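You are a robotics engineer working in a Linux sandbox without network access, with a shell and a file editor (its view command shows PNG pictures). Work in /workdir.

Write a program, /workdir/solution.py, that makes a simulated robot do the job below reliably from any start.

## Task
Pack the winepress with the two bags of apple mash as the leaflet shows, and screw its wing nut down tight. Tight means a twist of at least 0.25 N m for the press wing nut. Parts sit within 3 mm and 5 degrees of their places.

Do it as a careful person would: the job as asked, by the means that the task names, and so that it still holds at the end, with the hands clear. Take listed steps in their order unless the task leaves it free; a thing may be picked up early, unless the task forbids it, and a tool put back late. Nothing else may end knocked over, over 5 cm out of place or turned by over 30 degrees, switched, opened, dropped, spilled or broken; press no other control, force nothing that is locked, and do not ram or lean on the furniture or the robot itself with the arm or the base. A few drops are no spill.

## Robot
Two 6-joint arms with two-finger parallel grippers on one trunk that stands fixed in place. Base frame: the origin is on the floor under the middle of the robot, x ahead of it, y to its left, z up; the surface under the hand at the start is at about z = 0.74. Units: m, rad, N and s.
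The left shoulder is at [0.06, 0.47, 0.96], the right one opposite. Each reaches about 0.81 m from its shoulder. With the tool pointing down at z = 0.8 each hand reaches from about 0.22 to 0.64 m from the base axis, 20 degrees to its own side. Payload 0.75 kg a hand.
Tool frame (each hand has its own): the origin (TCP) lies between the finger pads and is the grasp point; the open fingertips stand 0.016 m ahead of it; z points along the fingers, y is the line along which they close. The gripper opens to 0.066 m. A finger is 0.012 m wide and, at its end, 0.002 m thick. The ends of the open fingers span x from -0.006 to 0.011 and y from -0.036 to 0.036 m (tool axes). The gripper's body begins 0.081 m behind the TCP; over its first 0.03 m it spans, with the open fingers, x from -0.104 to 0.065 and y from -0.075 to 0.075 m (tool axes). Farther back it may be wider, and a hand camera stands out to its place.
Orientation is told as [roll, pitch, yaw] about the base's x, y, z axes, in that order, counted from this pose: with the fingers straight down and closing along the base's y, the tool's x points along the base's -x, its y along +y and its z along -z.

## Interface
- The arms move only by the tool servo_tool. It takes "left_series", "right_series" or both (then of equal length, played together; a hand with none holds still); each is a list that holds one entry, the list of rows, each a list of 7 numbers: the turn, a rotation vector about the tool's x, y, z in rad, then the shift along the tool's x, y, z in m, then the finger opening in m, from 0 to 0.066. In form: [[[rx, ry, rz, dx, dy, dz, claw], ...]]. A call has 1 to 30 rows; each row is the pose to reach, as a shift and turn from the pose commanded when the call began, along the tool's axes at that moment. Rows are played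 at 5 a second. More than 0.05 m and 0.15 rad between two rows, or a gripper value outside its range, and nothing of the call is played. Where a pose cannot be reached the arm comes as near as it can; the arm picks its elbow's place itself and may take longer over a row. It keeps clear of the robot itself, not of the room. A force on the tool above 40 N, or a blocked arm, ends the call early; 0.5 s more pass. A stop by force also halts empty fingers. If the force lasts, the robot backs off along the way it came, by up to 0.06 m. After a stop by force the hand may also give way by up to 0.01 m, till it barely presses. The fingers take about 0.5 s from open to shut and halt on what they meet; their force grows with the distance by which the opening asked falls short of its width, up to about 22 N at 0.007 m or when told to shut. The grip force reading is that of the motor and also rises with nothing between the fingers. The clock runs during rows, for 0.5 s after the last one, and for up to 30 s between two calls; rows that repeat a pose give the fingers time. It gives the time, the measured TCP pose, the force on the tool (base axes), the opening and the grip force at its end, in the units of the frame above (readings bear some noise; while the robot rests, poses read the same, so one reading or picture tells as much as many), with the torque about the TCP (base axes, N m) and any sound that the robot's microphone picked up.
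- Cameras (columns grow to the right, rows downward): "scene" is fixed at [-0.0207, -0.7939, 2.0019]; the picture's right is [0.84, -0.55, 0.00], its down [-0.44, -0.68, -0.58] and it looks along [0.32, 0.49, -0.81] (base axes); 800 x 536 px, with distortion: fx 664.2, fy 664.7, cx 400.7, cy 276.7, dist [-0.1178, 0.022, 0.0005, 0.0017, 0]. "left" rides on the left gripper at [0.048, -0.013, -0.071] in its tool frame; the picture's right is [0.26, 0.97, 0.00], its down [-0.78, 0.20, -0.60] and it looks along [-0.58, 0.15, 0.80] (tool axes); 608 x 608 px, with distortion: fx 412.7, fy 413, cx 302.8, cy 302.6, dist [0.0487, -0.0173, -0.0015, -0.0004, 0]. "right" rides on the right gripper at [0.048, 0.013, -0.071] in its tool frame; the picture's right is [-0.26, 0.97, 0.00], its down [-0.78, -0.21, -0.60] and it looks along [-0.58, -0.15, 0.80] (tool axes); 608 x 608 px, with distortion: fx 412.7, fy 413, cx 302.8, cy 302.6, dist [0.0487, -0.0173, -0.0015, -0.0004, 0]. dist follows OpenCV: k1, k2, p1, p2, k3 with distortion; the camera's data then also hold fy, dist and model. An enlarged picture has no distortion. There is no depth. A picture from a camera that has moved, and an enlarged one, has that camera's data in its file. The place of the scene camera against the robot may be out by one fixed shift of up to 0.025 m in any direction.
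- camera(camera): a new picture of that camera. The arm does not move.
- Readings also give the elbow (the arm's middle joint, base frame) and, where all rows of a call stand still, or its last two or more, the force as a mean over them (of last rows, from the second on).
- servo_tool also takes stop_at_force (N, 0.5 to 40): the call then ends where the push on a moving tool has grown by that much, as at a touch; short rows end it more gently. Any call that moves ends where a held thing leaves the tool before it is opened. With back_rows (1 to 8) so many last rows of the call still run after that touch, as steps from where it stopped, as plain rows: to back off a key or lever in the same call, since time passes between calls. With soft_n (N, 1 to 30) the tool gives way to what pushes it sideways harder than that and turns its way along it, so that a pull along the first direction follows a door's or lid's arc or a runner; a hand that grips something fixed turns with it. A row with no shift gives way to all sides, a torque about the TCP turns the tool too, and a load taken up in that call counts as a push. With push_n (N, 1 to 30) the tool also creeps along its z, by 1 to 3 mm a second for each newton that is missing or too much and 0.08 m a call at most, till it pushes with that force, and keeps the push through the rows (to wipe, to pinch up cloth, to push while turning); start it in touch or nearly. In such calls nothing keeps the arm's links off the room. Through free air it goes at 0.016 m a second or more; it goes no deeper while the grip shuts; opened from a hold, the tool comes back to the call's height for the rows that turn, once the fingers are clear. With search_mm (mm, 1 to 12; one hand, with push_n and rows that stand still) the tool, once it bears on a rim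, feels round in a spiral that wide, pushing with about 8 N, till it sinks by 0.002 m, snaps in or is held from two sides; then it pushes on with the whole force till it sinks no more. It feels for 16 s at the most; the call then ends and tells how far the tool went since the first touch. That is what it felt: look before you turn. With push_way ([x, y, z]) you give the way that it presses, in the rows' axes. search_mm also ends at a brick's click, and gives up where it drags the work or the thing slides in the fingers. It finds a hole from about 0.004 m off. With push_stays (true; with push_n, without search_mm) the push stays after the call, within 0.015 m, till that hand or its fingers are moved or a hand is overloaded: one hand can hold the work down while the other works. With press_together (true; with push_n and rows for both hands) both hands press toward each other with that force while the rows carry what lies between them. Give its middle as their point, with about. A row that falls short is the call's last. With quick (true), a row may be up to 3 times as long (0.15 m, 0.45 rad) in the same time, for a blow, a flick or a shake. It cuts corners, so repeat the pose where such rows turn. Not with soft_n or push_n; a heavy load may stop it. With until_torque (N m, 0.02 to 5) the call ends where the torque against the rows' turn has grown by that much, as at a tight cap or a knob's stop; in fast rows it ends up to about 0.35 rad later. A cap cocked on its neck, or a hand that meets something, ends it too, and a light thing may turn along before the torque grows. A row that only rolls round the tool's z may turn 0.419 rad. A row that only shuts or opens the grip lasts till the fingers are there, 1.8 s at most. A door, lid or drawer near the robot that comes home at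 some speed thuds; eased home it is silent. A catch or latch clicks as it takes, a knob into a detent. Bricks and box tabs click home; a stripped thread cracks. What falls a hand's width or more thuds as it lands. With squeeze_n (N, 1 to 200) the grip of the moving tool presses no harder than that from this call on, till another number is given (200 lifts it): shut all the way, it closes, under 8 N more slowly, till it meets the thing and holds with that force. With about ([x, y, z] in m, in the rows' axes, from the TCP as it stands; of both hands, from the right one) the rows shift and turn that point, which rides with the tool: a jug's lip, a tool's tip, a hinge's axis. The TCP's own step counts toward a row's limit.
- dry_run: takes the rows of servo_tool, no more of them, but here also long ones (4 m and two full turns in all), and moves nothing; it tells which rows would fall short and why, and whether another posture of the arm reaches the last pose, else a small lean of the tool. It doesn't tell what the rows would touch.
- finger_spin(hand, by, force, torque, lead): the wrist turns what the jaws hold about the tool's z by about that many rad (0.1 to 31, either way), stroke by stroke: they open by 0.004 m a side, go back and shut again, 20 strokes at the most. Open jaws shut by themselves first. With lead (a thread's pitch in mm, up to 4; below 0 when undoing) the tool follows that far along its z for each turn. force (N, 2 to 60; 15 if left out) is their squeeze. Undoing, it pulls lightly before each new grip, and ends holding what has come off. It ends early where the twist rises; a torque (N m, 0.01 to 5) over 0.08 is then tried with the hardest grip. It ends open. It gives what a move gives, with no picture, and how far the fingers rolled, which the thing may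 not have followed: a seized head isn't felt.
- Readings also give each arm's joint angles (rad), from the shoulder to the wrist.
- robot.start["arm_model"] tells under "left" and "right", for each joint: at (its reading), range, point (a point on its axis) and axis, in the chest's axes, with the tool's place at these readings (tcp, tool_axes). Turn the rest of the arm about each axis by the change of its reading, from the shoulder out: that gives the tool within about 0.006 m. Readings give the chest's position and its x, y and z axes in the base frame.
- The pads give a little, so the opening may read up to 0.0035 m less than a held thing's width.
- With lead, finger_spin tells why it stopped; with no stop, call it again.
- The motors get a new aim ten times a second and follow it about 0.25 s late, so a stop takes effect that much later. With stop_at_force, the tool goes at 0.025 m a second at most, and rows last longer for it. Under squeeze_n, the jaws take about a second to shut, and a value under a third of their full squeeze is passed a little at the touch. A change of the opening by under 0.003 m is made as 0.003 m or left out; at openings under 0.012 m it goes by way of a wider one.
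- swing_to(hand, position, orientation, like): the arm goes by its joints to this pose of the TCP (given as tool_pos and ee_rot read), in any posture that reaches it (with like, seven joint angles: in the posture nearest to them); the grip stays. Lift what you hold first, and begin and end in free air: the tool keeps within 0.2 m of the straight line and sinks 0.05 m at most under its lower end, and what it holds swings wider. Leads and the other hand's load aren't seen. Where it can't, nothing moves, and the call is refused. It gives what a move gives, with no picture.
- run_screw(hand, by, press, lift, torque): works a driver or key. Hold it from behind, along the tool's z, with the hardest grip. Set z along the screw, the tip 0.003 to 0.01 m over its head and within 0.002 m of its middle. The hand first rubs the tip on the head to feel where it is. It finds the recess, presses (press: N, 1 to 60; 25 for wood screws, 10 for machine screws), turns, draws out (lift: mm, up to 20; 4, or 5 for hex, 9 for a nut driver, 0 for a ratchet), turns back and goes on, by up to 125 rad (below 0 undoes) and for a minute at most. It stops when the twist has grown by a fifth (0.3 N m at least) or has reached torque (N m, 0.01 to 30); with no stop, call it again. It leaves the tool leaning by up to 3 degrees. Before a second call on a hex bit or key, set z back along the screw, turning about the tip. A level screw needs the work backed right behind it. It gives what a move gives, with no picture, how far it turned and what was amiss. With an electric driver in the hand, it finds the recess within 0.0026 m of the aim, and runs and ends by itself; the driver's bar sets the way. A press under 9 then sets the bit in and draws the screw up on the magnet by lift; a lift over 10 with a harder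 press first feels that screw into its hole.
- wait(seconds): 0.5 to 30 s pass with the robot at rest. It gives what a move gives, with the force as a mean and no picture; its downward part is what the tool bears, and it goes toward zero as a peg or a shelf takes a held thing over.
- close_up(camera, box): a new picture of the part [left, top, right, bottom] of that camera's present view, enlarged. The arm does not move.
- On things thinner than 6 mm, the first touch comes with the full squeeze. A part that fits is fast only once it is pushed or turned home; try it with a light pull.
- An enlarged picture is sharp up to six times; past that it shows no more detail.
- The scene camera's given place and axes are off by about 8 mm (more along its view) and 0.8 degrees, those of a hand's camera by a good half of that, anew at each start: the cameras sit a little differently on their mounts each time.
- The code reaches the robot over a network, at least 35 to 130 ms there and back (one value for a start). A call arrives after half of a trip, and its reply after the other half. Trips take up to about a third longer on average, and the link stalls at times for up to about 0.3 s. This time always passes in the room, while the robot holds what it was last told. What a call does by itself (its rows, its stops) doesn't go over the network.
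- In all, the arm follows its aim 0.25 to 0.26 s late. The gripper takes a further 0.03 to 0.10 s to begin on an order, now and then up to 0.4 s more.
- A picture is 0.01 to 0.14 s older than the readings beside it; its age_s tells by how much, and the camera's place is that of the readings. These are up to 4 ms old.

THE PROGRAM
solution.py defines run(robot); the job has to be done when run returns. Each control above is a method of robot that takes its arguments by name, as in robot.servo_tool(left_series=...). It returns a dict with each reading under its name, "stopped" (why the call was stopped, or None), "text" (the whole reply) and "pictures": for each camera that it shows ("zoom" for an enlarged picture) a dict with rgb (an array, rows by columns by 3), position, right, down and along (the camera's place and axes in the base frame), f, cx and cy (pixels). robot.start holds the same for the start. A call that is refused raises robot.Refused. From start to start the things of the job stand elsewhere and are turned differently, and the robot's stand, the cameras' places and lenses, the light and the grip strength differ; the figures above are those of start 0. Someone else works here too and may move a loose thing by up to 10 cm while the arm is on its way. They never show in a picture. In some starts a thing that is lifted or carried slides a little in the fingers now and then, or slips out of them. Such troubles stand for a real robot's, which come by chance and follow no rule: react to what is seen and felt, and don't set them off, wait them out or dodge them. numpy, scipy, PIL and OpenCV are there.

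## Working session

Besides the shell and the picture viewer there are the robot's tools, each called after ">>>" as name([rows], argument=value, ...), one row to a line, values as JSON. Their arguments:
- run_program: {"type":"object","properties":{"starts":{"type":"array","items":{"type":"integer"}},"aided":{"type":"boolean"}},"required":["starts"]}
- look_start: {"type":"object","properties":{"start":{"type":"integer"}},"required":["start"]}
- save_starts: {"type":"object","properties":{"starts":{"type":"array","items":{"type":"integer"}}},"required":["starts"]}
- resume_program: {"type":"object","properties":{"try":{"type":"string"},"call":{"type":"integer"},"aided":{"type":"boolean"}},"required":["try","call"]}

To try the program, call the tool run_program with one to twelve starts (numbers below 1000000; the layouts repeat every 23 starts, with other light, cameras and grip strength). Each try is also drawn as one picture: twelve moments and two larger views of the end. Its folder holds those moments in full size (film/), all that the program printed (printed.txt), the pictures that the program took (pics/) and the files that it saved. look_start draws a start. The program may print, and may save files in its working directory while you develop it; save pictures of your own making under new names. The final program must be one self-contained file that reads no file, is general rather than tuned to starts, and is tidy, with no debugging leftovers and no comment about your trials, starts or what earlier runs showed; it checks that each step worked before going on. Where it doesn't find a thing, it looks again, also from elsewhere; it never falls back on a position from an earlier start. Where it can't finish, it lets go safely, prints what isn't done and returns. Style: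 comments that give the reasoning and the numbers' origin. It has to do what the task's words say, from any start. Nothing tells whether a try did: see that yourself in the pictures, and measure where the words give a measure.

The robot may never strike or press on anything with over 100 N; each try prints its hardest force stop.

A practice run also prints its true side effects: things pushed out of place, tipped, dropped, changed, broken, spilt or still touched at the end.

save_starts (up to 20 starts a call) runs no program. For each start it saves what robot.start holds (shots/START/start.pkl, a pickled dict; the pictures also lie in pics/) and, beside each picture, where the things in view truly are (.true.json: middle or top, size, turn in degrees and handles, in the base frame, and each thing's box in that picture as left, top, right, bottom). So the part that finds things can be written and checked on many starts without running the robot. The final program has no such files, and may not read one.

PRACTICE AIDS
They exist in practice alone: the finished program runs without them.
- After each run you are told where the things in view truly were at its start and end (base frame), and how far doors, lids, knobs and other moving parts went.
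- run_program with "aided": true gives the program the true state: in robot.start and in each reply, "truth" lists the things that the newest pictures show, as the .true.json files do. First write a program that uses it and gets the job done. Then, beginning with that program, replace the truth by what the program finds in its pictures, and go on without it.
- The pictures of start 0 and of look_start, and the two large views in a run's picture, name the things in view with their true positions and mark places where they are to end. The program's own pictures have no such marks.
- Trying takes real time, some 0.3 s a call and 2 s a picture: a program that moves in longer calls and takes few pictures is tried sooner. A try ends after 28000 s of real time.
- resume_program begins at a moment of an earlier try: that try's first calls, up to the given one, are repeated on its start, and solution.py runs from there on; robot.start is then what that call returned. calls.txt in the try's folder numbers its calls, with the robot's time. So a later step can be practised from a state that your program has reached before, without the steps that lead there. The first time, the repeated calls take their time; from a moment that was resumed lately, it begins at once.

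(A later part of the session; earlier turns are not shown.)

View /workdir/v/a.png

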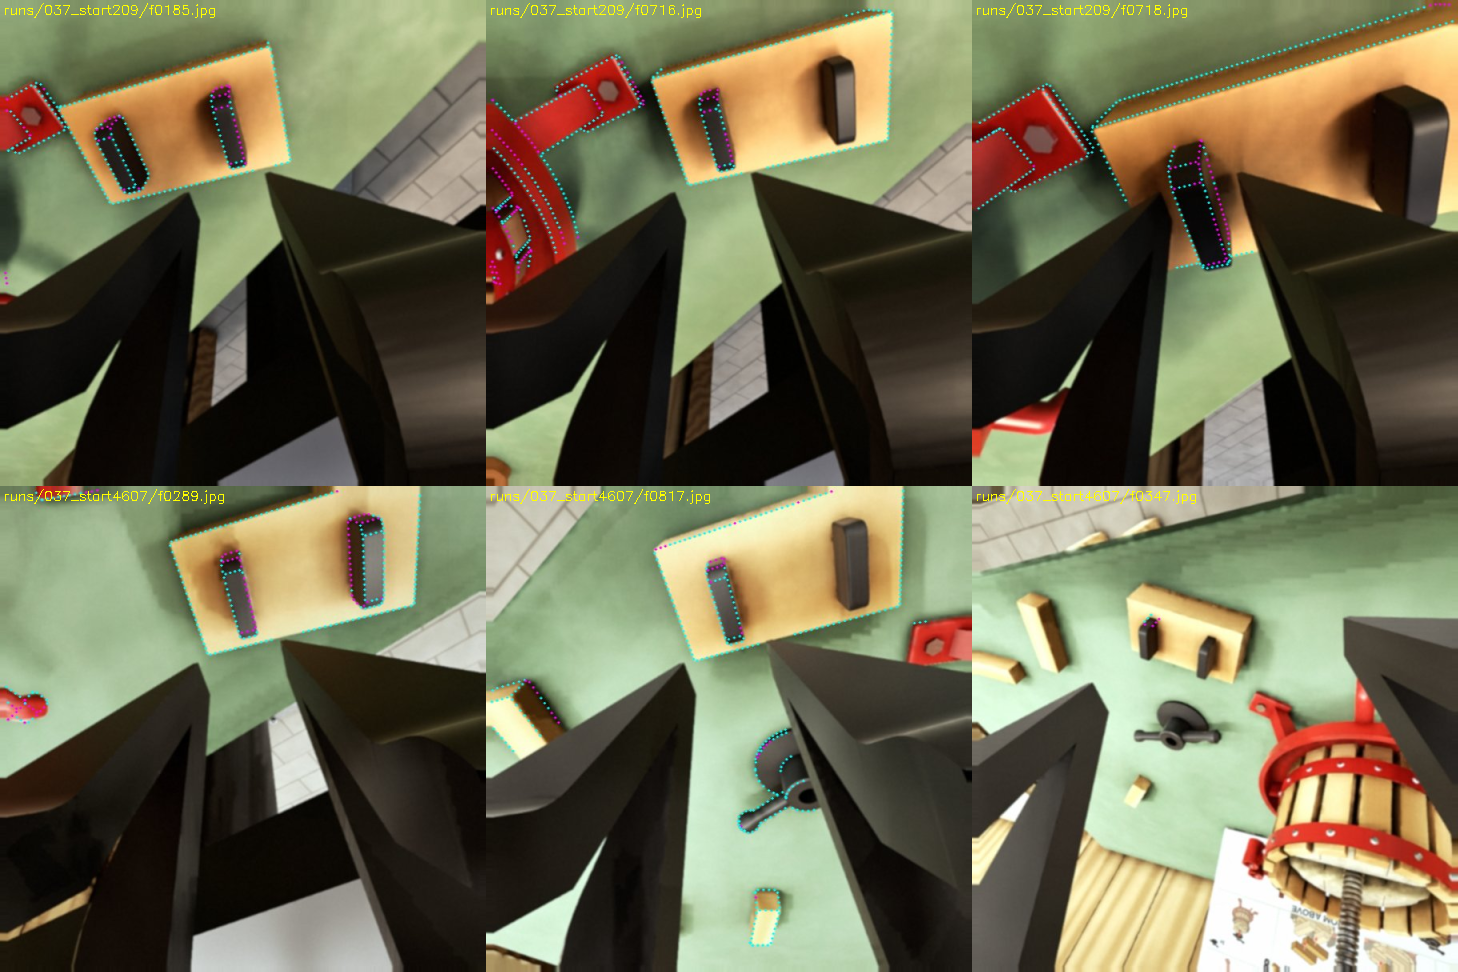

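```bash
cd /workdir && ls && wc -l src/* && cat src/70_bench.py
```

```text
bak
dev
pics
runs
shots
solution.py
src
start0
tools
v
    86 src/10_math.py
   103 src/20_solid.py
    86 src/25_parts.py
    96 src/35_view.py
   212 src/40_fit.py
   178 src/45_search.py
   239 src/50_arm.py
   132 src/55_kinds.py
   167 src/60_room.py
   217 src/65_plan.py
   440 src/70_bench.py
   137 src/75_crank.py
    82 src/77_shove.py
   424 src/80_job.py
  2599 total


# ---------------------------------------------------------------- knowing where everything is

def spread_of(across, up, tilt, yaw):
    return np.array([across * MM, across * MM, up * MM, tilt * DEG, tilt * DEG, yaw * DEG])


def as_hiders(bodies):
    return [Body(body.shape, body.pose) for body in bodies]


def loosen(views, spot):
    """Let a fit correct these hand cameras by what the arm's model may be out, a hand's length away."""
    for view in views:
        view.camera.expect(view.camera.guess, spread_of(1.5, 1.5, 0.3, 0.3), pose(spot))


class Bench:
    """The work top as the program knows it. The press, where the scene camera first sees it, fixes
    the frame; each arm is then calibrated against the press."""

    def __init__(self, robot):
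        self.robot, self.arms = robot, [Arm(robot, name) for name in ("left", "right")]
        self.arms[0].twin, self.arms[1].twin = self.arms[::-1]
        self.scene = Node(stated_pose(robot.start["pictures"]["scene"]))
        self.fixtures, self.things, self.chance = [], [], np.random.default_rng(0)
        self.mishaps, self.lost = [], []        # spots at which something went wrong, and parts lost sight of

    def bodies(self, without=()):
        return self.fixtures + [thing for thing in self.things if thing not in without]

    def room(self, arm, without=(), alone=True):
        return Room(arm, self.bodies([*without, arm.load]) + ([] if alone else arm.twin.bodies()), self.area)

    # -- moving about

    def travel(self, arm, goal, berth=WIDE):
        arm.fix, arm.watching = np.eye(4), False
        for q in self.room(arm, alone=False).route(goal, berth):
            arm.follow([q], 0.35 if arm.load else 0.8)

    def park(self, arm):
        if abs(arm.goal - arm.parked).max() > 0.1:
            self.travel(arm, arm.parked)

    def viewpoints(self, arm, spot, distances, berth, also=()):
        """Clear postures in which the hand's camera sees a spot, above the fingers in its picture."""
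        count, chance, room = 1500, self.chance, self.room(arm, alone=False)
        away = unit(chance.normal(0, 0.6, (count, 3)) + UP + unit(arm.base[:3, 3] - spot) * 0.6)
        right = unit(np.cross(away, chance.normal(size=(count, 3))))
        cameras = pose(spot + away * chance.uniform(*distances, (count, 1)),
                       np.stack([right, np.cross(right, away), -away], -1) @ about(0, -14 * DEG))
        tools = cameras @ inv(arm.mount)
        q = arm.joints(tools)[(strain(arm, [tools, tools]) < 0.5) & (tools[:, 2, 2] < -0.4)][:160]
        room.bodies += also
        return q[room.clearance(q, arm.opening, fine=False, far=berth + MM) > berth] if len(q) else q

    def watch(self, arm, targets):
        """One picture tells a held part's distance poorly, and the fingers hide much of it. So post the
        other hand where it sees most of the part at these poses, and across this hand's line of sight."""
        watcher, shape, tools = arm.twin, arm.load.shape, targets @ inv(arm.grip)
        hands = [arm.bodies(arm.joints(tool)) for tool in (*tools, backed(tools[-1], LOOK))]
        spot, points = apply(targets[-1], shape.middle), shape.cloud(shape.radius / 5)
        watcher.opening = WIDE_OPEN
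        options = self.viewpoints(watcher, spot, (0.17, 0.27), 0.025, sum(hands, []))

        def merit(q):
            eye = (watcher.tool(q) @ watcher.mount)[:3, 3]
            shown = [np.mean(trace([Body(shape, at), *hand, *self.bodies([arm.load])], eye, unit(apply(at, points) - eye))[1] == 0)
                     for at, hand in list(zip(targets, hands))[-2:]]
            return sum(shown) * norm(np.cross(unit(eye - spot), unit((tools[-1] @ arm.mount)[:3, 3] - spot))) / norm(eye - spot)

        if len(options):
            self.travel(watcher, max(options, key=merit))
            watcher.watching = True

    # -- pictures

    def overview(self, sharp=False):
        """The scene camera's view; a sharp one is pieced together from four enlarged quarters."""
        whole = self.robot.camera(camera="scene")["pictures"]["scene"]
        height, width = whole["rgb"].shape[:2]
        boxes = [[int(v) for v in (x * width, y * height, (x + 0.51) * width, (y + 0.51) * height)]
                 for x in (0, 0.49) for y in (0, 0.49)] if sharp else []
        view = stitched(whole, [self.robot.close_up(camera="scene", box=box)["pictures"]["zoom"] for box in boxes], self.scene)
        view.blockers = [body for arm in self.arms for body in arm.bodies()]
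        view.gain = view.focal * MM / (self.scene.pose[2, 3] - TABLE) * 0.8
        return view

    def clear_overview(self):
        """A sharp one of the whole top. A parked arm that still hides some of it gets out of the way meanwhile."""
        eye, spots = self.scene.pose[:3, 3], np.stack(np.meshgrid(np.arange(0.22, 0.8, 0.03), np.arange(-0.6, 0.6, 0.03), TABLE), -1)
        in_the_way = [arm for arm in self.arms if trace(arm.bodies(), eye, unit(spots.reshape(-1, 3) - eye))[1].max() >= 0]
        for arm in in_the_way:
            arm.follow(arm.retreat)
        view = self.overview(sharp=True)
        for arm in in_the_way:
            arm.follow([arm.retreat[0], arm.parked])
        return view

    def look(self, arm, spot):
        """The hand camera's view, from where the arm's model puts it."""
        view = View(self.robot.camera(camera=arm.name)["pictures"][arm.name], Node(arm.tool() @ arm.mount))
        view.riders, view.blockers = arm.fingers(inv(arm.mount)), arm.twin.bodies()
        view.gain = view.focal * MM / max(norm(spot - view.camera.pose[:3, 3]), 0.09)
        return view

    def refit(self, views, spot, across, thing=None, within=0.16):
        """Fit the loose parts near a spot to the hand's views. The arm's own error is taken up by
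        the parts, so that they are right as seen from this hand."""
        near = [t for t in self.things if t is thing or not t.place and norm(t.middle - spot) < within]
        for t in near:
            t.expect(t.pose, spread_of(across, 1.3, 0.5, across) if t.upright and not self.held(t) else spread_of(*[across] * 4))
        every = fit(views, self.bodies(), (2 * across, across, 2))
        for t in near:
            count, share = support(every, t)
            t.expect(t.pose if count > 25 and share > 0.55 else t.guess)
        return every

    def locate(self, thing, views, across):
        count, share = support(self.refit(views, thing.middle, across, thing), thing)
        if count < 12 or share < 0.55:
            self.lose(thing)
            raise Trouble(f"the {thing.kind.name} is not where it was")

    def views_of_press(self, arm, doubtful=None):
        """This hand's view and the watching one's, their cameras corrected against the press. The arm's model
        is good to about 0.7 mm at the fingertips. The parts in the press may have been nudged, so they are fitted too."""
        lookers, views = [arm] + [arm.twin] * arm.twin.watching, []
        for looker, slack in zip(lookers, (0.7, 1.5)):
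            looker.fix = np.eye(4)
            spot = apply(arm.tool(), PAD)
            views.append(self.look(looker, spot))
            views[-1].camera.expect(views[-1].camera.pose, spread_of(slack, slack, 0.25, 0.25), pose(spot))
        seated = {t: t.pose for t in self.things if t.place and t.resting and t is not doubtful}
        for t, before in seated.items():
            t.expect(t.inspected, spread_of(1.2, 0.05, 0.05, 1))
            t.pose = before
        others = as_hiders(t for t in self.things if t not in seated and t is not arm.load)
        if arm.load:                    # seen by both cameras, it ties them together
            others.append(Body(arm.load.shape, arm.tool() @ arm.grip, spread_of(2, 2, 2, 2), arm.load.rough))
        every = fit(views, [*self.fixtures, *seated, *others], (5, 2))
        for t, before in seated.items():
            count, share = support(every, t)
            t.expect(t.pose if count > 60 and share > 0.7 else before)
        arm.fix = views[0].camera.pose @ inv(views[0].camera.guess)
        for view in views:
            view.camera.expect(view.camera.pose)
        return views

    def see_load(self, arm, views):
        """Find how the held part lies in the hand. The pads fix it across the closing line, but it may slide
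        along them and pivot. It is expected where it was last known for sure, unless another pose is plainly better."""
        tool, load, sure = arm.tool(), arm.load, len(views) > 1
        hiders = as_hiders(self.bodies([load]))

        def tried(start, slack, reaches):
            body = Body(load.shape, tool @ arm.gripped, rough=load.rough)
            body.expect(body.pose, np.array([slack * MM, 0.7 * MM, slack * MM, DEG, 1.5 * slack * DEG, 2 * DEG]), tool @ pose(PAD))
            body.pose = tool @ start
            count, share = support(fit(views, [body] + hiders, reaches), body)
            return share * min(count / 20, 1), inv(tool) @ body.pose

        share, grip = tried(arm.grip, 2.5 if sure else 1.5, (4, 1.5))
        if share < min(arm.grip_seen - 0.06, 0.85):
            pivots = [pose(PAD) @ pose(rot=about(1, angle * DEG)) @ pose(-PAD) @ arm.grip for angle in (0, 10, -10, 20, -20)]
            other = max((tried(start, 5, (10, 5, 1.5)) for start in pivots), key=lambda result: result[0])
            if other[0] > max(share + 0.06, 0.62):
                (share, grip), sure = other, True
        if share > 0.5:
            arm.grip, arm.grip_seen, arm.gripped = grip, share, grip if sure else arm.gripped
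        load.expect(tool @ arm.grip)
        return share > 0.5

    def inspect(self, thing, views):
        """Fit a part that has been put in: once level on its seat, which gives the sharper answer,
        and once free. It rests on its seat unless the free fit matches clearly better."""
        seated = flat(*thing.middle[:2], thing.place.frame[2, 3], yaw_of(thing.pose)) @ pose(-thing.shape.middle * (1, 1, 0))
        results = []
        for at, spread, bonus in ((seated, spread_of(3, 0.1, 0.1, 3), 0.1), (thing.pose, spread_of(3, 3, 3, 3), 0)):
            thing.expect(at, spread)
            results.append((support(fit(views, self.bodies(), (7, 3, 1.5)), thing)[1] + bonus, bonus > 0, thing.pose))
        share, level, at = max(results, key=lambda result: result[0])
        thing.expect(at)
        thing.inspected = at
        thing.resting = level or thing.kind is NUTS and at[2, 3] < seated[2, 3]      # it may be some way down its thread
        if share < 0.6:
            self.lose(thing)
        return share >= 0.6

    def undisturbed(self):
        """Whether the scene camera shows no bare table where a loose part should lie."""
        view = self.overview()
        # The scene camera's error moves the outlines by some millimetres, so only table well clear of anything counts.
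        green = ndimage.minimum_filter(colour_chances(view.rgb)[..., GREEN], int(12 * view.gain) | 1)
        for thing in (t for t in self.things if not t.place and t.kind is not PINS):
            pixels = view.project(apply(thing.pose, thing.shape.cloud(9 * MM)))
            pixels = pixels[view.inside(pixels)]
            pixels = pixels[trace([thing] + view.hiders, self.scene.pose[:3, 3], view.rays(pixels))[1] == 0].round().astype(int)
            if len(pixels) > 10 and green[pixels[:, 1], pixels[:, 0]].mean() > 0.55:
                return False
        return True

    # -- when something is not where it was

    def missing(self, kind):
        return kind.count - sum(thing.kind is kind for thing in self.things)

    def held(self, thing):
        return any(arm.load is thing for arm in self.arms)

    def lose(self, thing):
        if self.held(thing):
            return
        self.things.remove(thing)
        self.mishaps.append(thing.middle)
        self.lost.append(thing)
        for pin in [t for t in self.things if thing.kind is HOLDERS and t.kind is PINS and norm(t.middle - thing.middle) < 0.05]:
            self.things.remove(pin)

    def survey(self):
        """Strike out the loose parts that the scene camera no longer shows, then look for all that
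        is missing: where it was last seen, where the scene camera hints, and all round the press."""
        for arm in self.arms:
            self.park(arm)
        view, ring = self.clear_overview(), [about(2, angle) @ (0.15, 0, 0) for angle in np.arange(6) * 60 * DEG]
        for thing in [t for t in self.things if not t.place and t.kind is not PINS]:
            trial = Body(thing.shape, thing.pose, spread_of(5, 1, 1, 4), thing.rough)
            count, share = support(fit([view], [trial] + as_hiders(self.bodies([thing])), (8, 4)), trial)
            if count > 12 and share < 0.6:
                self.lose(thing)
        evidence, seen = Evidence(view, self.bodies(), self.area), []
        top = apply(self.press.pose, (0, 0, 0.13))
        hints = [spot for kind in filter(self.missing, KINDS) for spot in evidence.leads(kind.shape)]
        below = [np.r_[spot[:2], TABLE + 0.02] for spot in self.mishaps]
        if any(norm((spot - top)[:2]) < 0.16 and spot[2] > TABLE + 0.06 for spot in self.mishaps):
            self.check_press()
        for spot in hints[:1] + below + hints[1:] + [top, *apply(self.press.pose, ring)]:
            if any(map(self.missing, KINDS)) and all(norm(spot - other) > 0.05 for other in seen):
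                self.examine(spot)
                seen.append(spot)
        self.mishaps, self.lost = [], [thing for thing in self.lost if self.missing(thing.kind)]

    def look_round(self, spot, distances):
        """Up to three views of a spot: from above, and from two sides that differ as much as may be."""
        offers = []
        for arm in self.arms:
            arm.opening = WIDE_OPEN
            options = self.viewpoints(arm, spot, distances, 0.035)
            sides = unit((arm.tool(options) @ arm.mount)[:, :3, 3] - spot)
            steep = sides[:, 2] > min(0.72, np.median(np.r_[sides[:, 2], 0]))
            offers.append((np.sum(sides[:, 2] > 0.72) - 100 * norm(arm.base[:3, 3] - spot), arm, options[steep], sides[steep]))
        _, arm, options, sides = max(offers, key=lambda offer: offer[0])
        self.park(arm.twin)
        views = []
        for _ in range(min(len(options), 3)):
            used = [unit(view.camera.pose[:3, 3] - spot) for view in views]
            self.travel(arm, options[(np.minimum(norm(sides[:, None] - used).min(1), 0.7) if used else sides[:, 2]).argmax()])
            views.append(self.look(arm, spot))
        return views

    def check_press(self):
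        """Measure the parts in the press once more, now from above and with no hand in the way."""
        spot = apply(self.press.pose, (0, 0, 0.13))
        views = self.look_round(spot, (0.19, 0.25))
        self.inspect_all(views, spot)
        for thing in self.things:
            thing.checked = True

    def inspect_all(self, views, spot):
        seated = [t for t in self.things if t.place and t.kind is not NUTS]
        for t in seated:
            t.expect(t.pose, spread_of(2, 0.1, 0.1, 2) if t.resting else spread_of(3, 3, 3, 3))
        loosen(views, spot)
        every = fit(views, self.fixtures + seated + as_hiders(t for t in self.things if t not in seated), (6, 3, 1.5))
        for view in views:
            view.camera.expect(view.camera.pose)
        plain = [t for t in seated if support(every, t)[0] > (40 if t.kind is PINS else 120)]
        for t in seated:
            t.expect(t.pose if t in plain else t.guess)
        for t in plain:
            self.inspect(t, views)

    def examine(self, spot):
        """Add the missing parts that lie near a spot."""
        views = self.look_round(spot, (0.24, 0.32))
        if views:
            self.refit(views, spot, 5)
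            self.add_missing(views, spot)

    def add_missing(self, views, spot):
        for kind in KINDS:
            for _ in range(self.missing(kind)):
                thing = self.make_out(kind, views, spot)
                if thing is None:
                    break
                self.things.append(thing)
                for place in self.vacancies(kind):
                    if offset(kind.shape, thing.pose, place.target(place.nearest_turn(thing.pose))) < (18 if kind is NUTS else 12) * MM:
                        thing.place = place
                        self.inspect(thing, views)
                        break

    def vacancies(self, kind):
        return [p for places in self.steps for p in places if p.kind is kind and not any(t.place is p for t in self.things)]

    def make_out(self, kind, views, spot):
        """The part of this kind that the views show near a spot, lying in any attitude, or None."""
        shape, hiders = kind.shape, as_hiders(self.bodies())
        evidences = [Evidence(view, hiders, self.area) for view in views]
        usual = [place.target(place.turns[0]) for place in self.vacancies(kind)] + [t.pose for t in self.lost if t.kind is kind]
        usual += [t.pose @ hole for t in self.things for hole in HOLES if t.kind is HOLDERS and kind is PINS]
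        flips = [pose(shape.middle, about(axis, np.pi)) @ pose(-shape.middle) for axis in range(3)]

        def tried(at):
            thing = Thing(kind, at)
            thing.expect(at, spread_of(6, 6, 8, 8), pose(thing.middle))
            loosen(views, thing.middle)
            count, share = support(fit(views, [thing] + hiders, (9, 4, 2)), thing)
            points = apply(thing.pose, shape.cloud(shape.radius / 9))[None].astype(np.float32)
            sound = (gaps_to(points[0, :, None], hiders, MM) < -4 * MM).mean() < 0.2
            stray = sum(evidence.cover(shape, points)[0] for evidence in evidences) / (len(views) * shape.radius ** 2)
            for view in views:
                view.camera.expect(view.camera.guess)
            likely = sound and stray > 0.05
            return count * (share - 0.4) * (1 if likely else 0.01), thing, likely and count * (share - 0.6) > 8

        starts = [settled(shape, at) for at in tumbled(shape, evidences, spot, self.chance)]
        starts += [at for at in usual if norm(at[:3, 3] - spot) < 0.2]
        best = max((tried(at) for at in starts), key=lambda result: result[0])
        # The best may still be the wrong way round, or caught on a neighbouring edge.
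        jolts = [step(self.chance.normal(0, (0.08 * shape.radius,) * 3 + (0.08, 0.08, 0.2))) for _ in range(10)]
        for change in flips + jolts:
            best = max(best, tried(settled(shape, best[1].pose @ change)), key=lambda result: result[0])
        _, thing, plain = best
        at = thing.pose @ flips[0] if kind.two_faced and thing.pose[2, 2] < 0 else thing.pose
        middle = apply(at, shape.middle)
        if at[2, 2] > np.cos(5 * DEG) and abs(at[2, 3] - TABLE) < 8 * MM:
            at = pose(middle, about(2, yaw_of(at))) @ pose(-shape.middle)
        thing.expect(at)
        return thing if plain else None

    # -- at the start

    def set_up(self):
        for arm in self.arms:
            arm.anchor()
            arm.follow([arm.parked])
        view = self.clear_overview()
        self.area = table_area(view)
        self.find_fixtures(view)
        self.steps = leaflet_steps(self.press.pose)
        self.find_parts(view)
        views = [view]
        for arm in self.arms:
            self.see_fingers(arm)
            views += self.calibrate(arm)
            self.park(arm)
        # The hands' views also put the loose parts right, and through them the scene camera.
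        self.scene.expect(self.scene.pose, spread_of(10, 15, 1, 1.5), self.press.pose)
        for across in (7, 4):
            self.refit(views, self.press.pose[:3, 3], across, within=1.0)
        self.scene.expect(self.scene.pose)
        self.area = table_area(view)

    def find_fixtures(self, view):
        evidence = Evidence(view, [], self.area)
        found = evidence.matches(PRESS, tries=3)
        if not found or found[0][0] < 0.3:
            raise Trouble("the press is not in sight")
        # Its three feet fit in three ways; the spout and the rib tell which is right.
        options = [Body(PRESS, found[0][1] @ flat(yaw=yaw), spread_of(8, 0.01, 0.01, 8), 0.3 * MM) for yaw in (0, 120 * DEG, -120 * DEG)]
        self.press = max(options, key=lambda body: np.prod(support(fit([view], [body], (12, 6, 4)), body)))
        self.press.expect(self.press.pose)
        evidence.account_for([self.press])
        self.fixtures = [self.press] + [Body(LEAFLET, at) for _, at in evidence.matches(LEAFLET, tries=3)[:1]]

    def find_parts(self, view):
        """The parts that stand upright on the table. The surest go first, and what they account
        for is no longer mistaken for a piece of their neighbours in the second round."""
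        for least in (0.45, 0.25):
            evidence, found = Evidence(view, self.bodies(), self.area), []
            hiders = as_hiders(self.bodies())
            for kind in filter(self.missing, KINDS[:-1]):
                shape = FULL_HOLDER if kind is HOLDERS else kind.shape
                for score, at in evidence.matches(shape, kind.period)[:kind.count + 3]:
                    body = Body(shape, at, spread_of(5, 0.01, 0.01, 6), kind.rough)
                    count, share = support(fit([view], [body] + hiders, (8, 4)), body)
                    found += [(score * share, kind, body.pose)] if count * (share - 0.6) > 3 else []
            for merit, kind, at in sorted(found, key=lambda match: -match[0] * match[1].shape.radius ** 0.5):
                points = apply(at, kind.shape.cloud(9 * MM))[:, None].astype(np.float32)
                if merit > least and self.missing(kind) and (gaps_to(points, self.bodies(), MM) < 0).mean() < 0.1:
                    self.things.append(Thing(kind, at))
        self.things += [Thing(PINS, thing.pose @ hole) for thing in self.things if thing.kind is HOLDERS for hole in HOLES]

    def see_fingers(self, arm):
        """Where the camera sits on the hand, from how it sees the fingertips at two openings."""
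        for opening in (0.024, WIDE_OPEN):
            arm.set_fingers(opening)
            view = self.look(arm, arm.tool()[:3, 3])
            tool = arm.tool()
            tips = arm.fingers(tool, FINGER_TIPS, rough=0.3 * MM)
            view.riders, view.blockers = [], arm.fingers(tool, FINGER_ROOTS)
            results = []
            for depth in (0, 8 * MM, -8 * MM):
                view.camera.expect(tool @ arm.mount @ flat(z=depth), spread_of(7, 7, 0.7, 0.7))
                _, share = support(fit([view], tips, (14, 8, 4, 1.5)), *tips)
                results.append((share, inv(tool) @ view.camera.pose, view.camera.information))
            share, mount, information = max(results, key=lambda result: result[0])
            if share > 0.7:
                arm.sightings.append((None, mount, information))
                arm.calibrate()

    def calibrate(self, arm):
        """Look at the press from postures that differ as much as may be. Until the first looks
        have told otherwise, the hand may be 6 degrees and several centimetres from its readings.
        Returns the views."""
        postures, views = [], []
        for _ in range(14):
            rough = len(postures) < 2
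            berth = (0.09, 0.06, 0.04)[min(len(postures), 2)]
            spot = apply(self.press.pose, (0, 0, 0.07))
            options = self.viewpoints(arm, spot, (0.3, 0.45) if rough else (0.22, 0.4), berth)
            novelty = norm((options[:, None] - np.array(postures or [arm.goal])) * (2, 2, 2, 1, 1, 0.3)).min(1)
            self.travel(arm, options[novelty.argmax() if postures else novelty.argsort()[self.chance.integers(5)]], berth)
            view = self.look(arm, spot)
            view.camera.expect(view.camera.pose, spread_of(*((30, 30, 6, 6) if rough else (10, 10, 2, 2))))
            align(view, self.bodies(), (14 if rough else 5) * DEG, (10 if rough else 3) * DEG)
            count, share = support(fit([view], self.fixtures + as_hiders(self.things), (25, 12, 5, 2)), self.press)
            if count > 100 and share > 0.55:
                arm.sightings.append((arm.q, view.camera.pose, view.camera.information))
                arm.calibrate()
                postures.append(arm.q)
                views.append(view)
            if len(postures) == 7:
                for q, view in zip(postures, views):
                    view.camera.expect(arm.tool(q) @ arm.mount)
                return views
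        raise Trouble(f"the {arm.name} hand's camera does not make out the press")
```

```bash
cd /workdir && cat src/40_fit.py src/55_kinds.py
```

```text
# ---------------------------------------------------------------- fitting models to pictures

class Node:
    """A pose that pictures can correct. `guess` and `spread` (three shifts in m, three turns in rad)
    say what is known beforehand; without a spread it is held fixed. The spread counts in the
    room's axes, or in `frame` where one is given."""

    def __init__(self, at, spread=None):
        self.expect(at, spread)

    def expect(self, at, spread=None, frame=None):
        self.pose, self.guess, self.spread = at.copy(), at.copy(), spread
        if spread is not None:
            local = inv(pose(at[:3, 3]) if frame is None else frame) @ at
            self.root = np.kron(np.eye(2), local[:3, :3])
            self.root[:3, 3:] = np.cross(local[:3, 3], local[:3, :3].T).T
            self.root /= np.array(spread)[:, None]


class Body(Node):
    """A shape at a pose. `rough` is how far the real surface departs from the model; a body
    without it only hides what lies behind it."""

    def __init__(self, shape, at, spread=None, rough=None):
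        super().__init__(at, spread)
        self.shape, self.rough = shape, rough


def offset(shape, a, b):
    """The farthest that any corner of a shape at one pose is from where another would have it."""
    return norm(apply(a, shape.corners) - apply(b, shape.corners)).max()


def trace(bodies, origin, rays):
    """What each ray meets first: distance, body (-1: the table or the room), piece, colour, normal."""
    with np.errstate(divide="ignore"):
        depth = np.where(rays[:, 2] < -0.02, (TABLE - origin[2]) / rays[:, 2], 9.0)
    body, piece = np.full(len(rays), -1), np.zeros(len(rays), int)
    colour, normal = np.where(depth < 9, GREEN, OTHER), np.tile(UP, (len(rays), 1))
    for index, b in enumerate(bodies):
        to = apply(b.pose, b.shape.middle) - origin
        near = np.flatnonzero((rays @ to) ** 2 > to @ to - b.shape.radius ** 2)
        if len(near):
            d, p, n = b.shape.cast(apply(inv(b.pose), origin), rays[near] @ b.pose[:3, :3])
            hit = d < depth[near]
            near = near[hit]
            depth[near], body[near], piece[near] = d[hit], index, p[hit]
            colour[near], normal[near] = b.shape.colour[p[hit]], n[hit] @ b.pose[:3, :3].T
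    return depth, body, piece, colour, normal


class Lines:
    """Short search lines across the edges of the bodies that one view should show, each with
    the best few places at which the picture has such an edge."""

    def __init__(self, view, bodies, reach, spacing=7.0):
        self.view, self.bodies, self.reach = view, bodies, reach
        found = [self.sample(i, b, spacing) for i, b in enumerate(bodies) if b.rough]
        self.body, self.edge, self.share, self.point, self.pixel, self.normal, self.range, piece = (
            np.concatenate(column) for column in zip(*found))
        origin = view.camera.pose[:3, 3]
        a, b = (trace(bodies, origin, view.rays(self.pixel + side * self.normal)) for side in (-1.2, 1.2))
        # An edge shows if its own piece lies on one side of it, nothing hides the other side, and the two
        # sides differ in colour, slope or distance. A bag has only its outline, even where a face is edge-on.
        slack = 1.5 * MM + 6 * self.range / view.focal
        for s in (a, b):
            s[0][:] = np.where((s[1] == self.body) & (s[3] == CLOTH), self.range, s[0])
        own = [(s[1] == self.body) & (s[2] == piece) & (abs(s[0] - self.range) < 2 * slack) for s in (a, b)]
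        free = np.minimum(a[0], b[0]) > self.range - slack
        differ = (a[3] != b[3]) | ((a[4] * b[4]).sum(1) < 0.85) | (abs(a[0] - b[0]) > 2 * slack)
        folds = (a[3] == CLOTH) & (b[3] == CLOTH)
        keep = (own[0] | own[1]) & free & differ & ~folds
        for name in ("body", "edge", "share", "point", "pixel", "normal", "range"):
            setattr(self, name, getattr(self, name)[keep])
        self.colours = np.c_[a[3], b[3]][keep]
        rough = np.array([body.rough or 0 for body in bodies])
        self.noise = np.hypot(0.6, rough[self.body] * view.focal / self.range)
        self.offset, self.score = self.search(int(reach))

    def sample(self, index, body, spacing):
        shape, view = body.shape, self.view
        to_camera = inv(view.camera.pose) @ body.pose
        eye = inv(to_camera)[:3, 3]
        front = (shape.planes[:, :3] @ eye > shape.planes[:, 3])[shape.sides]
        crease = np.prod(shape.planes[shape.sides, :3], axis=1).sum(1) < 0.85
        ends = apply(to_camera, shape.corners)[shape.edges]
        edge = np.flatnonzero(((front[:, 0] != front[:, 1]) | (front.all(1) & crease))
                              & (ends[:, :, 2].min(1) > 0.02))
        span = np.diff(view.flatten(ends[edge]), axis=1)[:, 0]
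        count = np.minimum(np.floor(norm(span) / spacing + 0.7), 150).astype(int)
        which = np.repeat(np.arange(len(edge)), count)
        share = (np.arange(len(which)) - (np.cumsum(count) - count)[which] + 0.5) / count[which]
        edge, tips = edge[which], shape.corners[shape.edges[edge[which]]]
        point = tips[:, 0] + share[:, None] * (tips[:, 1] - tips[:, 0])
        seen = apply(to_camera, point)
        pixel = view.flatten(seen)
        columns = (np.full(len(edge), index), edge, share, point, pixel,
                   unit(span[which, ::-1] * (1, -1)), norm(seen), shape.owner[edge])
        return [column[view.inside(pixel, 5)] for column in columns]

    def search(self, reach, keep=4):
        if not len(self.pixel):
            return np.zeros((0, keep)), np.zeros((0, keep))
        along = np.arange(-reach - 4, reach + 5)
        grid = (self.pixel[:, None] + along[:, None] * self.normal[:, None]).astype(np.float32)
        aside = (1.5 * self.normal[:, None, ::-1] * (1, -1)).astype(np.float32)
        rgb = sum(cv2.remap(self.view.rgb, grid + k * aside, None, cv2.INTER_LINEAR,
                            borderMode=cv2.BORDER_REPLICATE) for k in (-1, 0, 1)) / 3
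        chance = colour_chances(rgb) @ ALIKE ** 2
        rows = np.arange(len(rgb))
        a, b = (chance[rows, :, self.colours[:, k]] for k in (0, 1))
        # Behind a body there may be anything, so the table's side need only differ from the body.
        loose = np.isin(self.colours, (GREEN, OTHER))
        a, b = (np.where(loose[:, k, None], np.maximum(x, 0.5 * (1 - y)), x)
                for k, x, y in ((0, a, b), (1, b, a)))
        before, after = (ndimage.uniform_filter1d(x, 2, axis=1) for x in (a, b))
        fits = np.sqrt(np.maximum(before[:, 2:-6] * after[:, 7:-1], 0))
        slope = norm(rgb[:, 2:] - rgb[:, :-2])
        left, mid, right = slope[:, 2:-4], slope[:, 3:-3], slope[:, 4:-2]
        contrast = mid / (rgb[:, 4:-4].mean(2) + 40)
        score = contrast ** 2 / (contrast ** 2 + 0.15 ** 2) * (fits + 0.02)
        score *= (mid >= left) & (mid > right)
        score *= np.where(self.colours[:, :1] == self.colours[:, 1:], 0.5, 1.0)
        offset = along[4:-4] + 0.5 * (right - left) / np.maximum(2 * mid - left - right, 1e-6)
        best = np.argsort(-score, axis=1)[:, :keep]
        return offset[rows[:, None], best], score[rows[:, None], best]

    def measure(self, blur):
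        """Per line: the miss in pixels, its weight, and its slopes against camera and body."""
        view = self.view
        frames = np.array([inv(view.camera.pose) @ b.pose for b in self.bodies])[self.body]
        seen = np.einsum("nij,nj->ni", frames[:, :3, :3], self.point) + frames[:, :3, 3]
        now = ((view.flatten(seen) - self.pixel) * self.normal).sum(1)
        width = np.hypot(blur, 1.5 * self.noise)
        miss = self.offset - now[:, None]
        chance = self.score * np.exp(-0.5 * (miss / width[:, None]) ** 2)
        total = chance.sum(1)
        self.match = total / (total + 0.08)
        self.miss = (chance * miss).sum(1) / (total + 1e-12)
        pull = np.c_[self.normal, -(self.normal * seen[:, :2]).sum(1) / seen[:, 2]] * view.focal / seen[:, 2:]
        in_body = np.einsum("ni,nij->nj", pull, frames[:, :3, :3])
        # Neighbouring lines share their errors, so about six of them count as one.
        weight = self.match / (6 * (self.noise ** 2 + 0.25 * blur ** 2))
        return (self.miss, weight, np.c_[-pull, np.cross(pull, seen)],
                np.c_[in_body, np.cross(self.point, in_body)])


def fit(views, bodies, reaches=(12, 5)):
    """Correct the free cameras and bodies together so that the models' edges lie on the pictures'.
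    Each round searches `reach` mm to both sides and narrows its choice step by step."""
    nodes = [n for n in dict.fromkeys([v.camera for v in views] + bodies) if n.spread is not None]
    slot = {n: slice(6 * k, 6 * k + 6) for k, n in enumerate(nodes)}
    for reach in reaches:
        every = [Lines(v, bodies + v.hiders, max(reach * v.gain, 3)) for v in views]
        for share in np.geomspace(1 / 2, 1 / 8, 6):
            hessian, gradient = np.zeros((6 * len(nodes),) * 2), np.zeros(6 * len(nodes))
            for lines in every:
                miss, weight, by_camera, by_body = lines.measure(max(share * lines.reach, 0.6))
                slopes = np.zeros((len(miss), 6 * len(nodes)))
                if lines.view.camera in slot:
                    slopes[:, slot[lines.view.camera]] = by_camera
                for index, body in enumerate(lines.bodies):
                    if body in slot:
                        slopes[lines.body == index, slot[body]] = by_body[lines.body == index]
                hessian += slopes.T @ (slopes * weight[:, None])
                gradient += slopes.T @ (weight * miss)
            for n in nodes:
                n.information = hessian[slot[n], slot[n]].copy()
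                hessian[slot[n], slot[n]] += n.root.T @ n.root
                gradient[slot[n]] += n.root.T @ n.root @ step_of(inv(n.pose) @ n.guess)
            cov = np.linalg.inv(hessian) if nodes else None
            for n in nodes:
                n.pose, n.cov = n.pose @ step(cov[slot[n]] @ gradient), cov[slot[n], slot[n]]
    for lines in every:
        lines.measure(max(0.4 * lines.view.gain, 0.8))
    return every


def support(every, *bodies):
    """How many lines should show these bodies, and the share of them that found their edge."""
    match = np.concatenate([lines.match[np.isin(lines.body, [k for k, b in enumerate(lines.bodies) if b in bodies])]
                            for lines in every])
    return len(match), (match > 0.5).mean() if len(match) else 0.0


def align(view, bodies, angle, roll):
    """Turn the camera by up to `angle` (and `roll` about its axis) to where the colours of the
    picture best match those of the bodies: a start for fit() that needs no nearby edges."""
    stride = 6
    grid = view.grid(stride)
    small = cv2.blur(view.rgb, (3, 3))[::stride, ::stride]
    chance = colour_chances(small) @ ALIKE
    hidden = trace(view.hiders, view.camera.pose[:3, 3], view.rays(grid.reshape(-1, 2)))[1] >= 0
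    chance[hidden.reshape(small.shape[:2])] = 0.4
    chance = np.pad(cv2.GaussianBlur(chance, (0, 0), 0.7), ((1, 1), (1, 1), (0, 0)), constant_values=0.4)
    for scale in (1.0, 0.3):
        rays = view.rays(grid.reshape(-1, 2))
        _, body, _, colour, _ = trace(bodies, view.camera.pose[:3, 3], rays)
        near = ndimage.binary_dilation((body >= 0).reshape(small.shape[:2]), iterations=2).ravel()
        use = np.flatnonzero(near & (colour != OTHER))
        if not len(use):
            return
        use = use[::1 + len(use) // 1200]
        local = (rays[use] @ view.camera.pose[:3, :3]).astype(np.float32)
        tilts = np.linspace(-1, 1, 13) * angle * scale
        turns = np.stack(np.meshgrid(tilts, tilts, np.linspace(-1, 1, 5) * roll * scale), -1).reshape(-1, 3)
        cell = view.flatten(local @ Rotation.from_rotvec(turns).as_matrix().astype(np.float32)) / stride
        u, v = (np.clip(cell[..., k] + 1.5, 0, chance.shape[1 - k] - 1).astype(int) for k in (0, 1))
        best = chance[v, u, colour[use]].mean(1).argmax()
        view.camera.pose = view.camera.pose @ pose(rot=turn(turns[best]))


# ---------------------------------------------------------------- how each part is held and where it goes

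PAD = np.array([3.7, 0, 8]) * MM    # middle of the fingertips' gripping faces, in the tool's axes
DOWN = np.diag([-1.0, 1.0, -1.0])   # the tool's axes when it points down and closes along y


LEANS = np.r_[0, 10, -10, np.arange(20, 181, 8), -np.arange(20, 180, 8)]
ALONG_X, ALONG_Y, ALONG_Z = about(2, np.pi / 2), np.eye(3), about(0, np.pi / 2)     # ways for the fingers to close


class Kind:
    """A sort of part. `sites` are the places to pinch it: point and width in mm, way of closing
    and a cost; `spare` ones serve only when it has fallen over. At each site the hand may lean
    about the closing line, which clears the spindle and lengthens the reach, and face either way.
    `way` leads into the part's place: (outwards, upwards) in mm. `period` is the turn after which
    it looks alike; one that is `two_faced` also does so upside down. `rests` are the ways to set it
    down on the table: its attitude as it is let go, and how it moves on from there, in its own axes."""

    def __init__(self, name, shape, count, period, sites=(), spare=(), way=(), rough=0.3 * MM, two_faced=False,
                 rests=((np.eye(3), np.eye(4)),)):
        self.name, self.shape, self.count, self.period, self.rough = name, shape, count, period, rough
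        self.two_faced, self.rests = two_faced, rests
        self.way, rows = np.array(way) * MM, []
        for index, (point, width, axes, cost) in enumerate([*sites, *spare]):
            # Tipping the closing line as well makes the part turn as it is gripped: a last resort.
            for roll in (0,) if cost else (0, 14, -14, 25, -25, 34, -34):
                for lean in LEANS[abs(LEANS) <= 60] if roll else LEANS:
                    for flip in (0, np.pi):
                        rot = axes @ about(0, roll * DEG) @ about(1, lean * DEG) @ DOWN @ about(2, flip)
                        rows.append((pose((point + abs(roll) / 8 * UP) * MM, rot) @ pose(-PAD), axes[:, 1] * np.cos(flip),
                                     (width + abs(roll) / 4) * MM, cost + (4 + abs(roll) / 5 if roll else 0),
                                     index < len(sites) and abs(lean) <= 60, roll == 0))
        if rows:
            self.grasps, self.normals, self.widths, self.costs, self.usual, self.true = map(np.array, zip(*rows))


def bag_site(along, height):
    back = np.sqrt(53 ** 2 - max(abs(along) - 5, 0) ** 2)
    return ((9 + back) / 2, along, height), back - 9, ALONG_X, abs(along) / 20 + abs(height - 50) / 20


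def toppling(tilt):
    """A pin can't stand on the table. Let go at a tilt, it falls flat about the tips of its prongs."""
    tips, rise = np.array([0, 0, -24 * MM]), np.sign(tilt) * (3.7 - 2.2 * abs(np.sin(tilt * DEG))) * (abs(tilt) < 90) * MM
    return about(0, tilt * DEG), pose(tips, about(0, (90 * np.sign(tilt) - tilt) * DEG)) @ pose((0, rise, 0) - tips)


def stave_site(angle, height, cost, thickness=9.9):
    return about(2, angle) @ (57.3 + thickness / 2, 0, height), thickness, about(2, angle) @ ALONG_X, cost


BAGS = Kind("bag", BAG, 2, 2 * np.pi, [bag_site(y, z) for y in (0, 16, -16, 21, -21) for z in (50, 56)],
            [bag_site(y, z) for y in (0, 21, -21) for z in (14, 34)], [(14, 40), (7, 6), (0, 4)], rough=0.9 * MM, two_faced=True)
# The fingers take a stave's top, where they stay above the bag and the outer one bears on the hoop.
BASKETS = Kind("basket half", BASKET, 2, 2 * np.pi, [stave_site(a, 86, round(abs(a) - 0.19, 1) * 1.5) for a in STAVES[1:-1]],
               [stave_site(a, 8, 1 + abs(a), 7.7) for a in STAVES] + [stave_site(a, z, 2, 7.7) for a in STAVES[::7] for z in (42, 52)],
               [(9, 95), (9, 20), (0, 4)])
PINS = Kind("pin", PIN, 2, np.pi, [((0, 0, 13), 8, ALONG_Y, 0), ((0, 0, 12), 32, ALONG_X, 0.3)],
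            [((0, y, z), width, axes, 1) for y in (5, -5) for z, width, axes in ((10, 32, ALONG_X), (10, 20, ALONG_Z))],
            [(0, 42), (0, 27)], rests=[toppling(side * tilt) for tilt in (90, 60, 25) for side in (1, -1)])
BOARDS = Kind("board", BOARD, 2, 2 * np.pi, [((28.3, y, 24.5), 17.7, ALONG_X, abs(y) / 25) for y in (0, 12, -12, 22, -22)],
              [((32, 0, 6), 46, ALONG_X, 1)] + [((x, y, 7), 14, ALONG_Z, 1) for x, y in ((48, 0), (10, 26), (10, -26))],
              [(14, 30), (-1.1, 18), (-0.6, 4)])
BLOCKS = Kind("block", BLOCK, 4, np.pi, [((x, 0, 14), 24, ALONG_Y, (x / 22) ** 2) for x in (0, 14, -14, 22, -22, 31, -31)],
              [((x, y, 11), 22, ALONG_Z, 0.5) for x in (22, -22, 32, -32) for y in (2, -2)], [(8, 25), (0, 4)], two_faced=True)
NUTS = Kind("wing nut", NUT, 1, np.pi, [((0, 0, 22), 31.2, about(2, a * DEG), abs(a) / 30) for a in (0, 15, -15, 30, -30)],
            [((x, 0, 22), 10.8, ALONG_Y, 3) for x in (42, -42)], [(0, 28), (0, 11)])
HOLDERS = Kind("pin holder", HOLDER, 1, np.pi)
KINDS = (BASKETS, BAGS, HOLDERS, BOARDS, NUTS, BLOCKS, PINS)      # the bulkiest first


class Thing(Body):
    """A loose part. `place` is the place in the press that it has been put to, if any, and `inspected`
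    its pose there as last measured with care."""

    def __init__(self, kind, at):
        super().__init__(kind.shape, at, rough=kind.rough)
        self.kind, self.place, self.inspected, self.times_put = kind, None, at, 0
        self.resting = self.checked = False

    @property
    def middle(self):
        return apply(self.pose, self.shape.middle)

    @property
    def slides_home(self):
        return self.place is not None and self.resting and self.place.miss(self.pose) < 2

    @property
    def upright(self):
        return self.pose[2, 2] > np.cos(12 * DEG)


class Place:
    """Where a part belongs: a frame whose x points away from the spindle, and the turns about its z at
    which the part is right. It may be aimed a little off that, by `lead`: mm along x and y, and degrees."""

    def __init__(self, kind, frame, turns=(0,), lead=(0, 0, 0)):
        self.kind, self.frame, self.turns, self.lead = kind, frame, np.array(turns, float), np.multiply(lead, (MM, MM, DEG))

    def target(self, turned_by, out=0.0, up=0.0, aimed=True):
        x, y, yaw = aimed * self.lead
        return self.frame @ flat(out + x, y, up, turned_by + yaw)

    def nearest_turn(self, at):
        return self.turns[abs(wrap(self.turns - yaw_of(inv(self.frame) @ at))).argmin()]

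    def miss(self, at, fresh=False):
        """How far a part at this pose is from the place, as a share of the 3 mm and 5 degrees allowed. A `fresh`
        one is judged by where it was aimed, and a fresh basket half by 2.5 degrees, lest the pins miss its
        sockets. The nut needs no such check: the spindle centres it."""
        target, middle = self.target(self.nearest_turn(at), aimed=fresh), self.kind.shape.middle
        shift = apply(at, middle) - apply(target, middle)
        turned_by = norm(turn_of((inv(target) @ at)[:3, :3])) * (2 if fresh and self.kind is BASKETS else 1)
        return (self.kind is not NUTS) * max(norm(shift) / (3 * MM), turned_by / (5 * DEG))


def leaflet_steps(press):
    """The places, step by step as the leaflet has them. The heights are those of the parts piled
    up: platform 64, bags 68, boards 30, blocks 22; the baskets stand on the tray's floor. A board is aimed
    outwards, lest the next one land on its edge. As the nut comes tight, its flange drags the upper blocks
    clockwise, by up to 4 mm and 4 degrees, so they are aimed the other way."""
    def pair(kind, out, height, angle=0.0, **more):
        return [Place(kind, press @ flat(yaw=angle + half) @ flat(out * MM, 0, height * MM), **more) for half in (0, np.pi)]

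    across = (np.pi / 2, -np.pi / 2)
    return [pair(BAGS, 0, 64), pair(BASKETS, 0, 56), pair(PINS, SOCKET[1], 146, np.pi / 2, turns=across),
            pair(BOARDS, 0, 132, lead=(0.6, 0, 0)), pair(BLOCKS, 28, 162, np.pi / 2, turns=across),
            pair(BLOCKS, 28, 184, turns=across, lead=(0, 1.5, 1.5)),
            [Place(NUTS, press @ flat(z=217 * MM), np.arange(24) * 15 * DEG)]]
```

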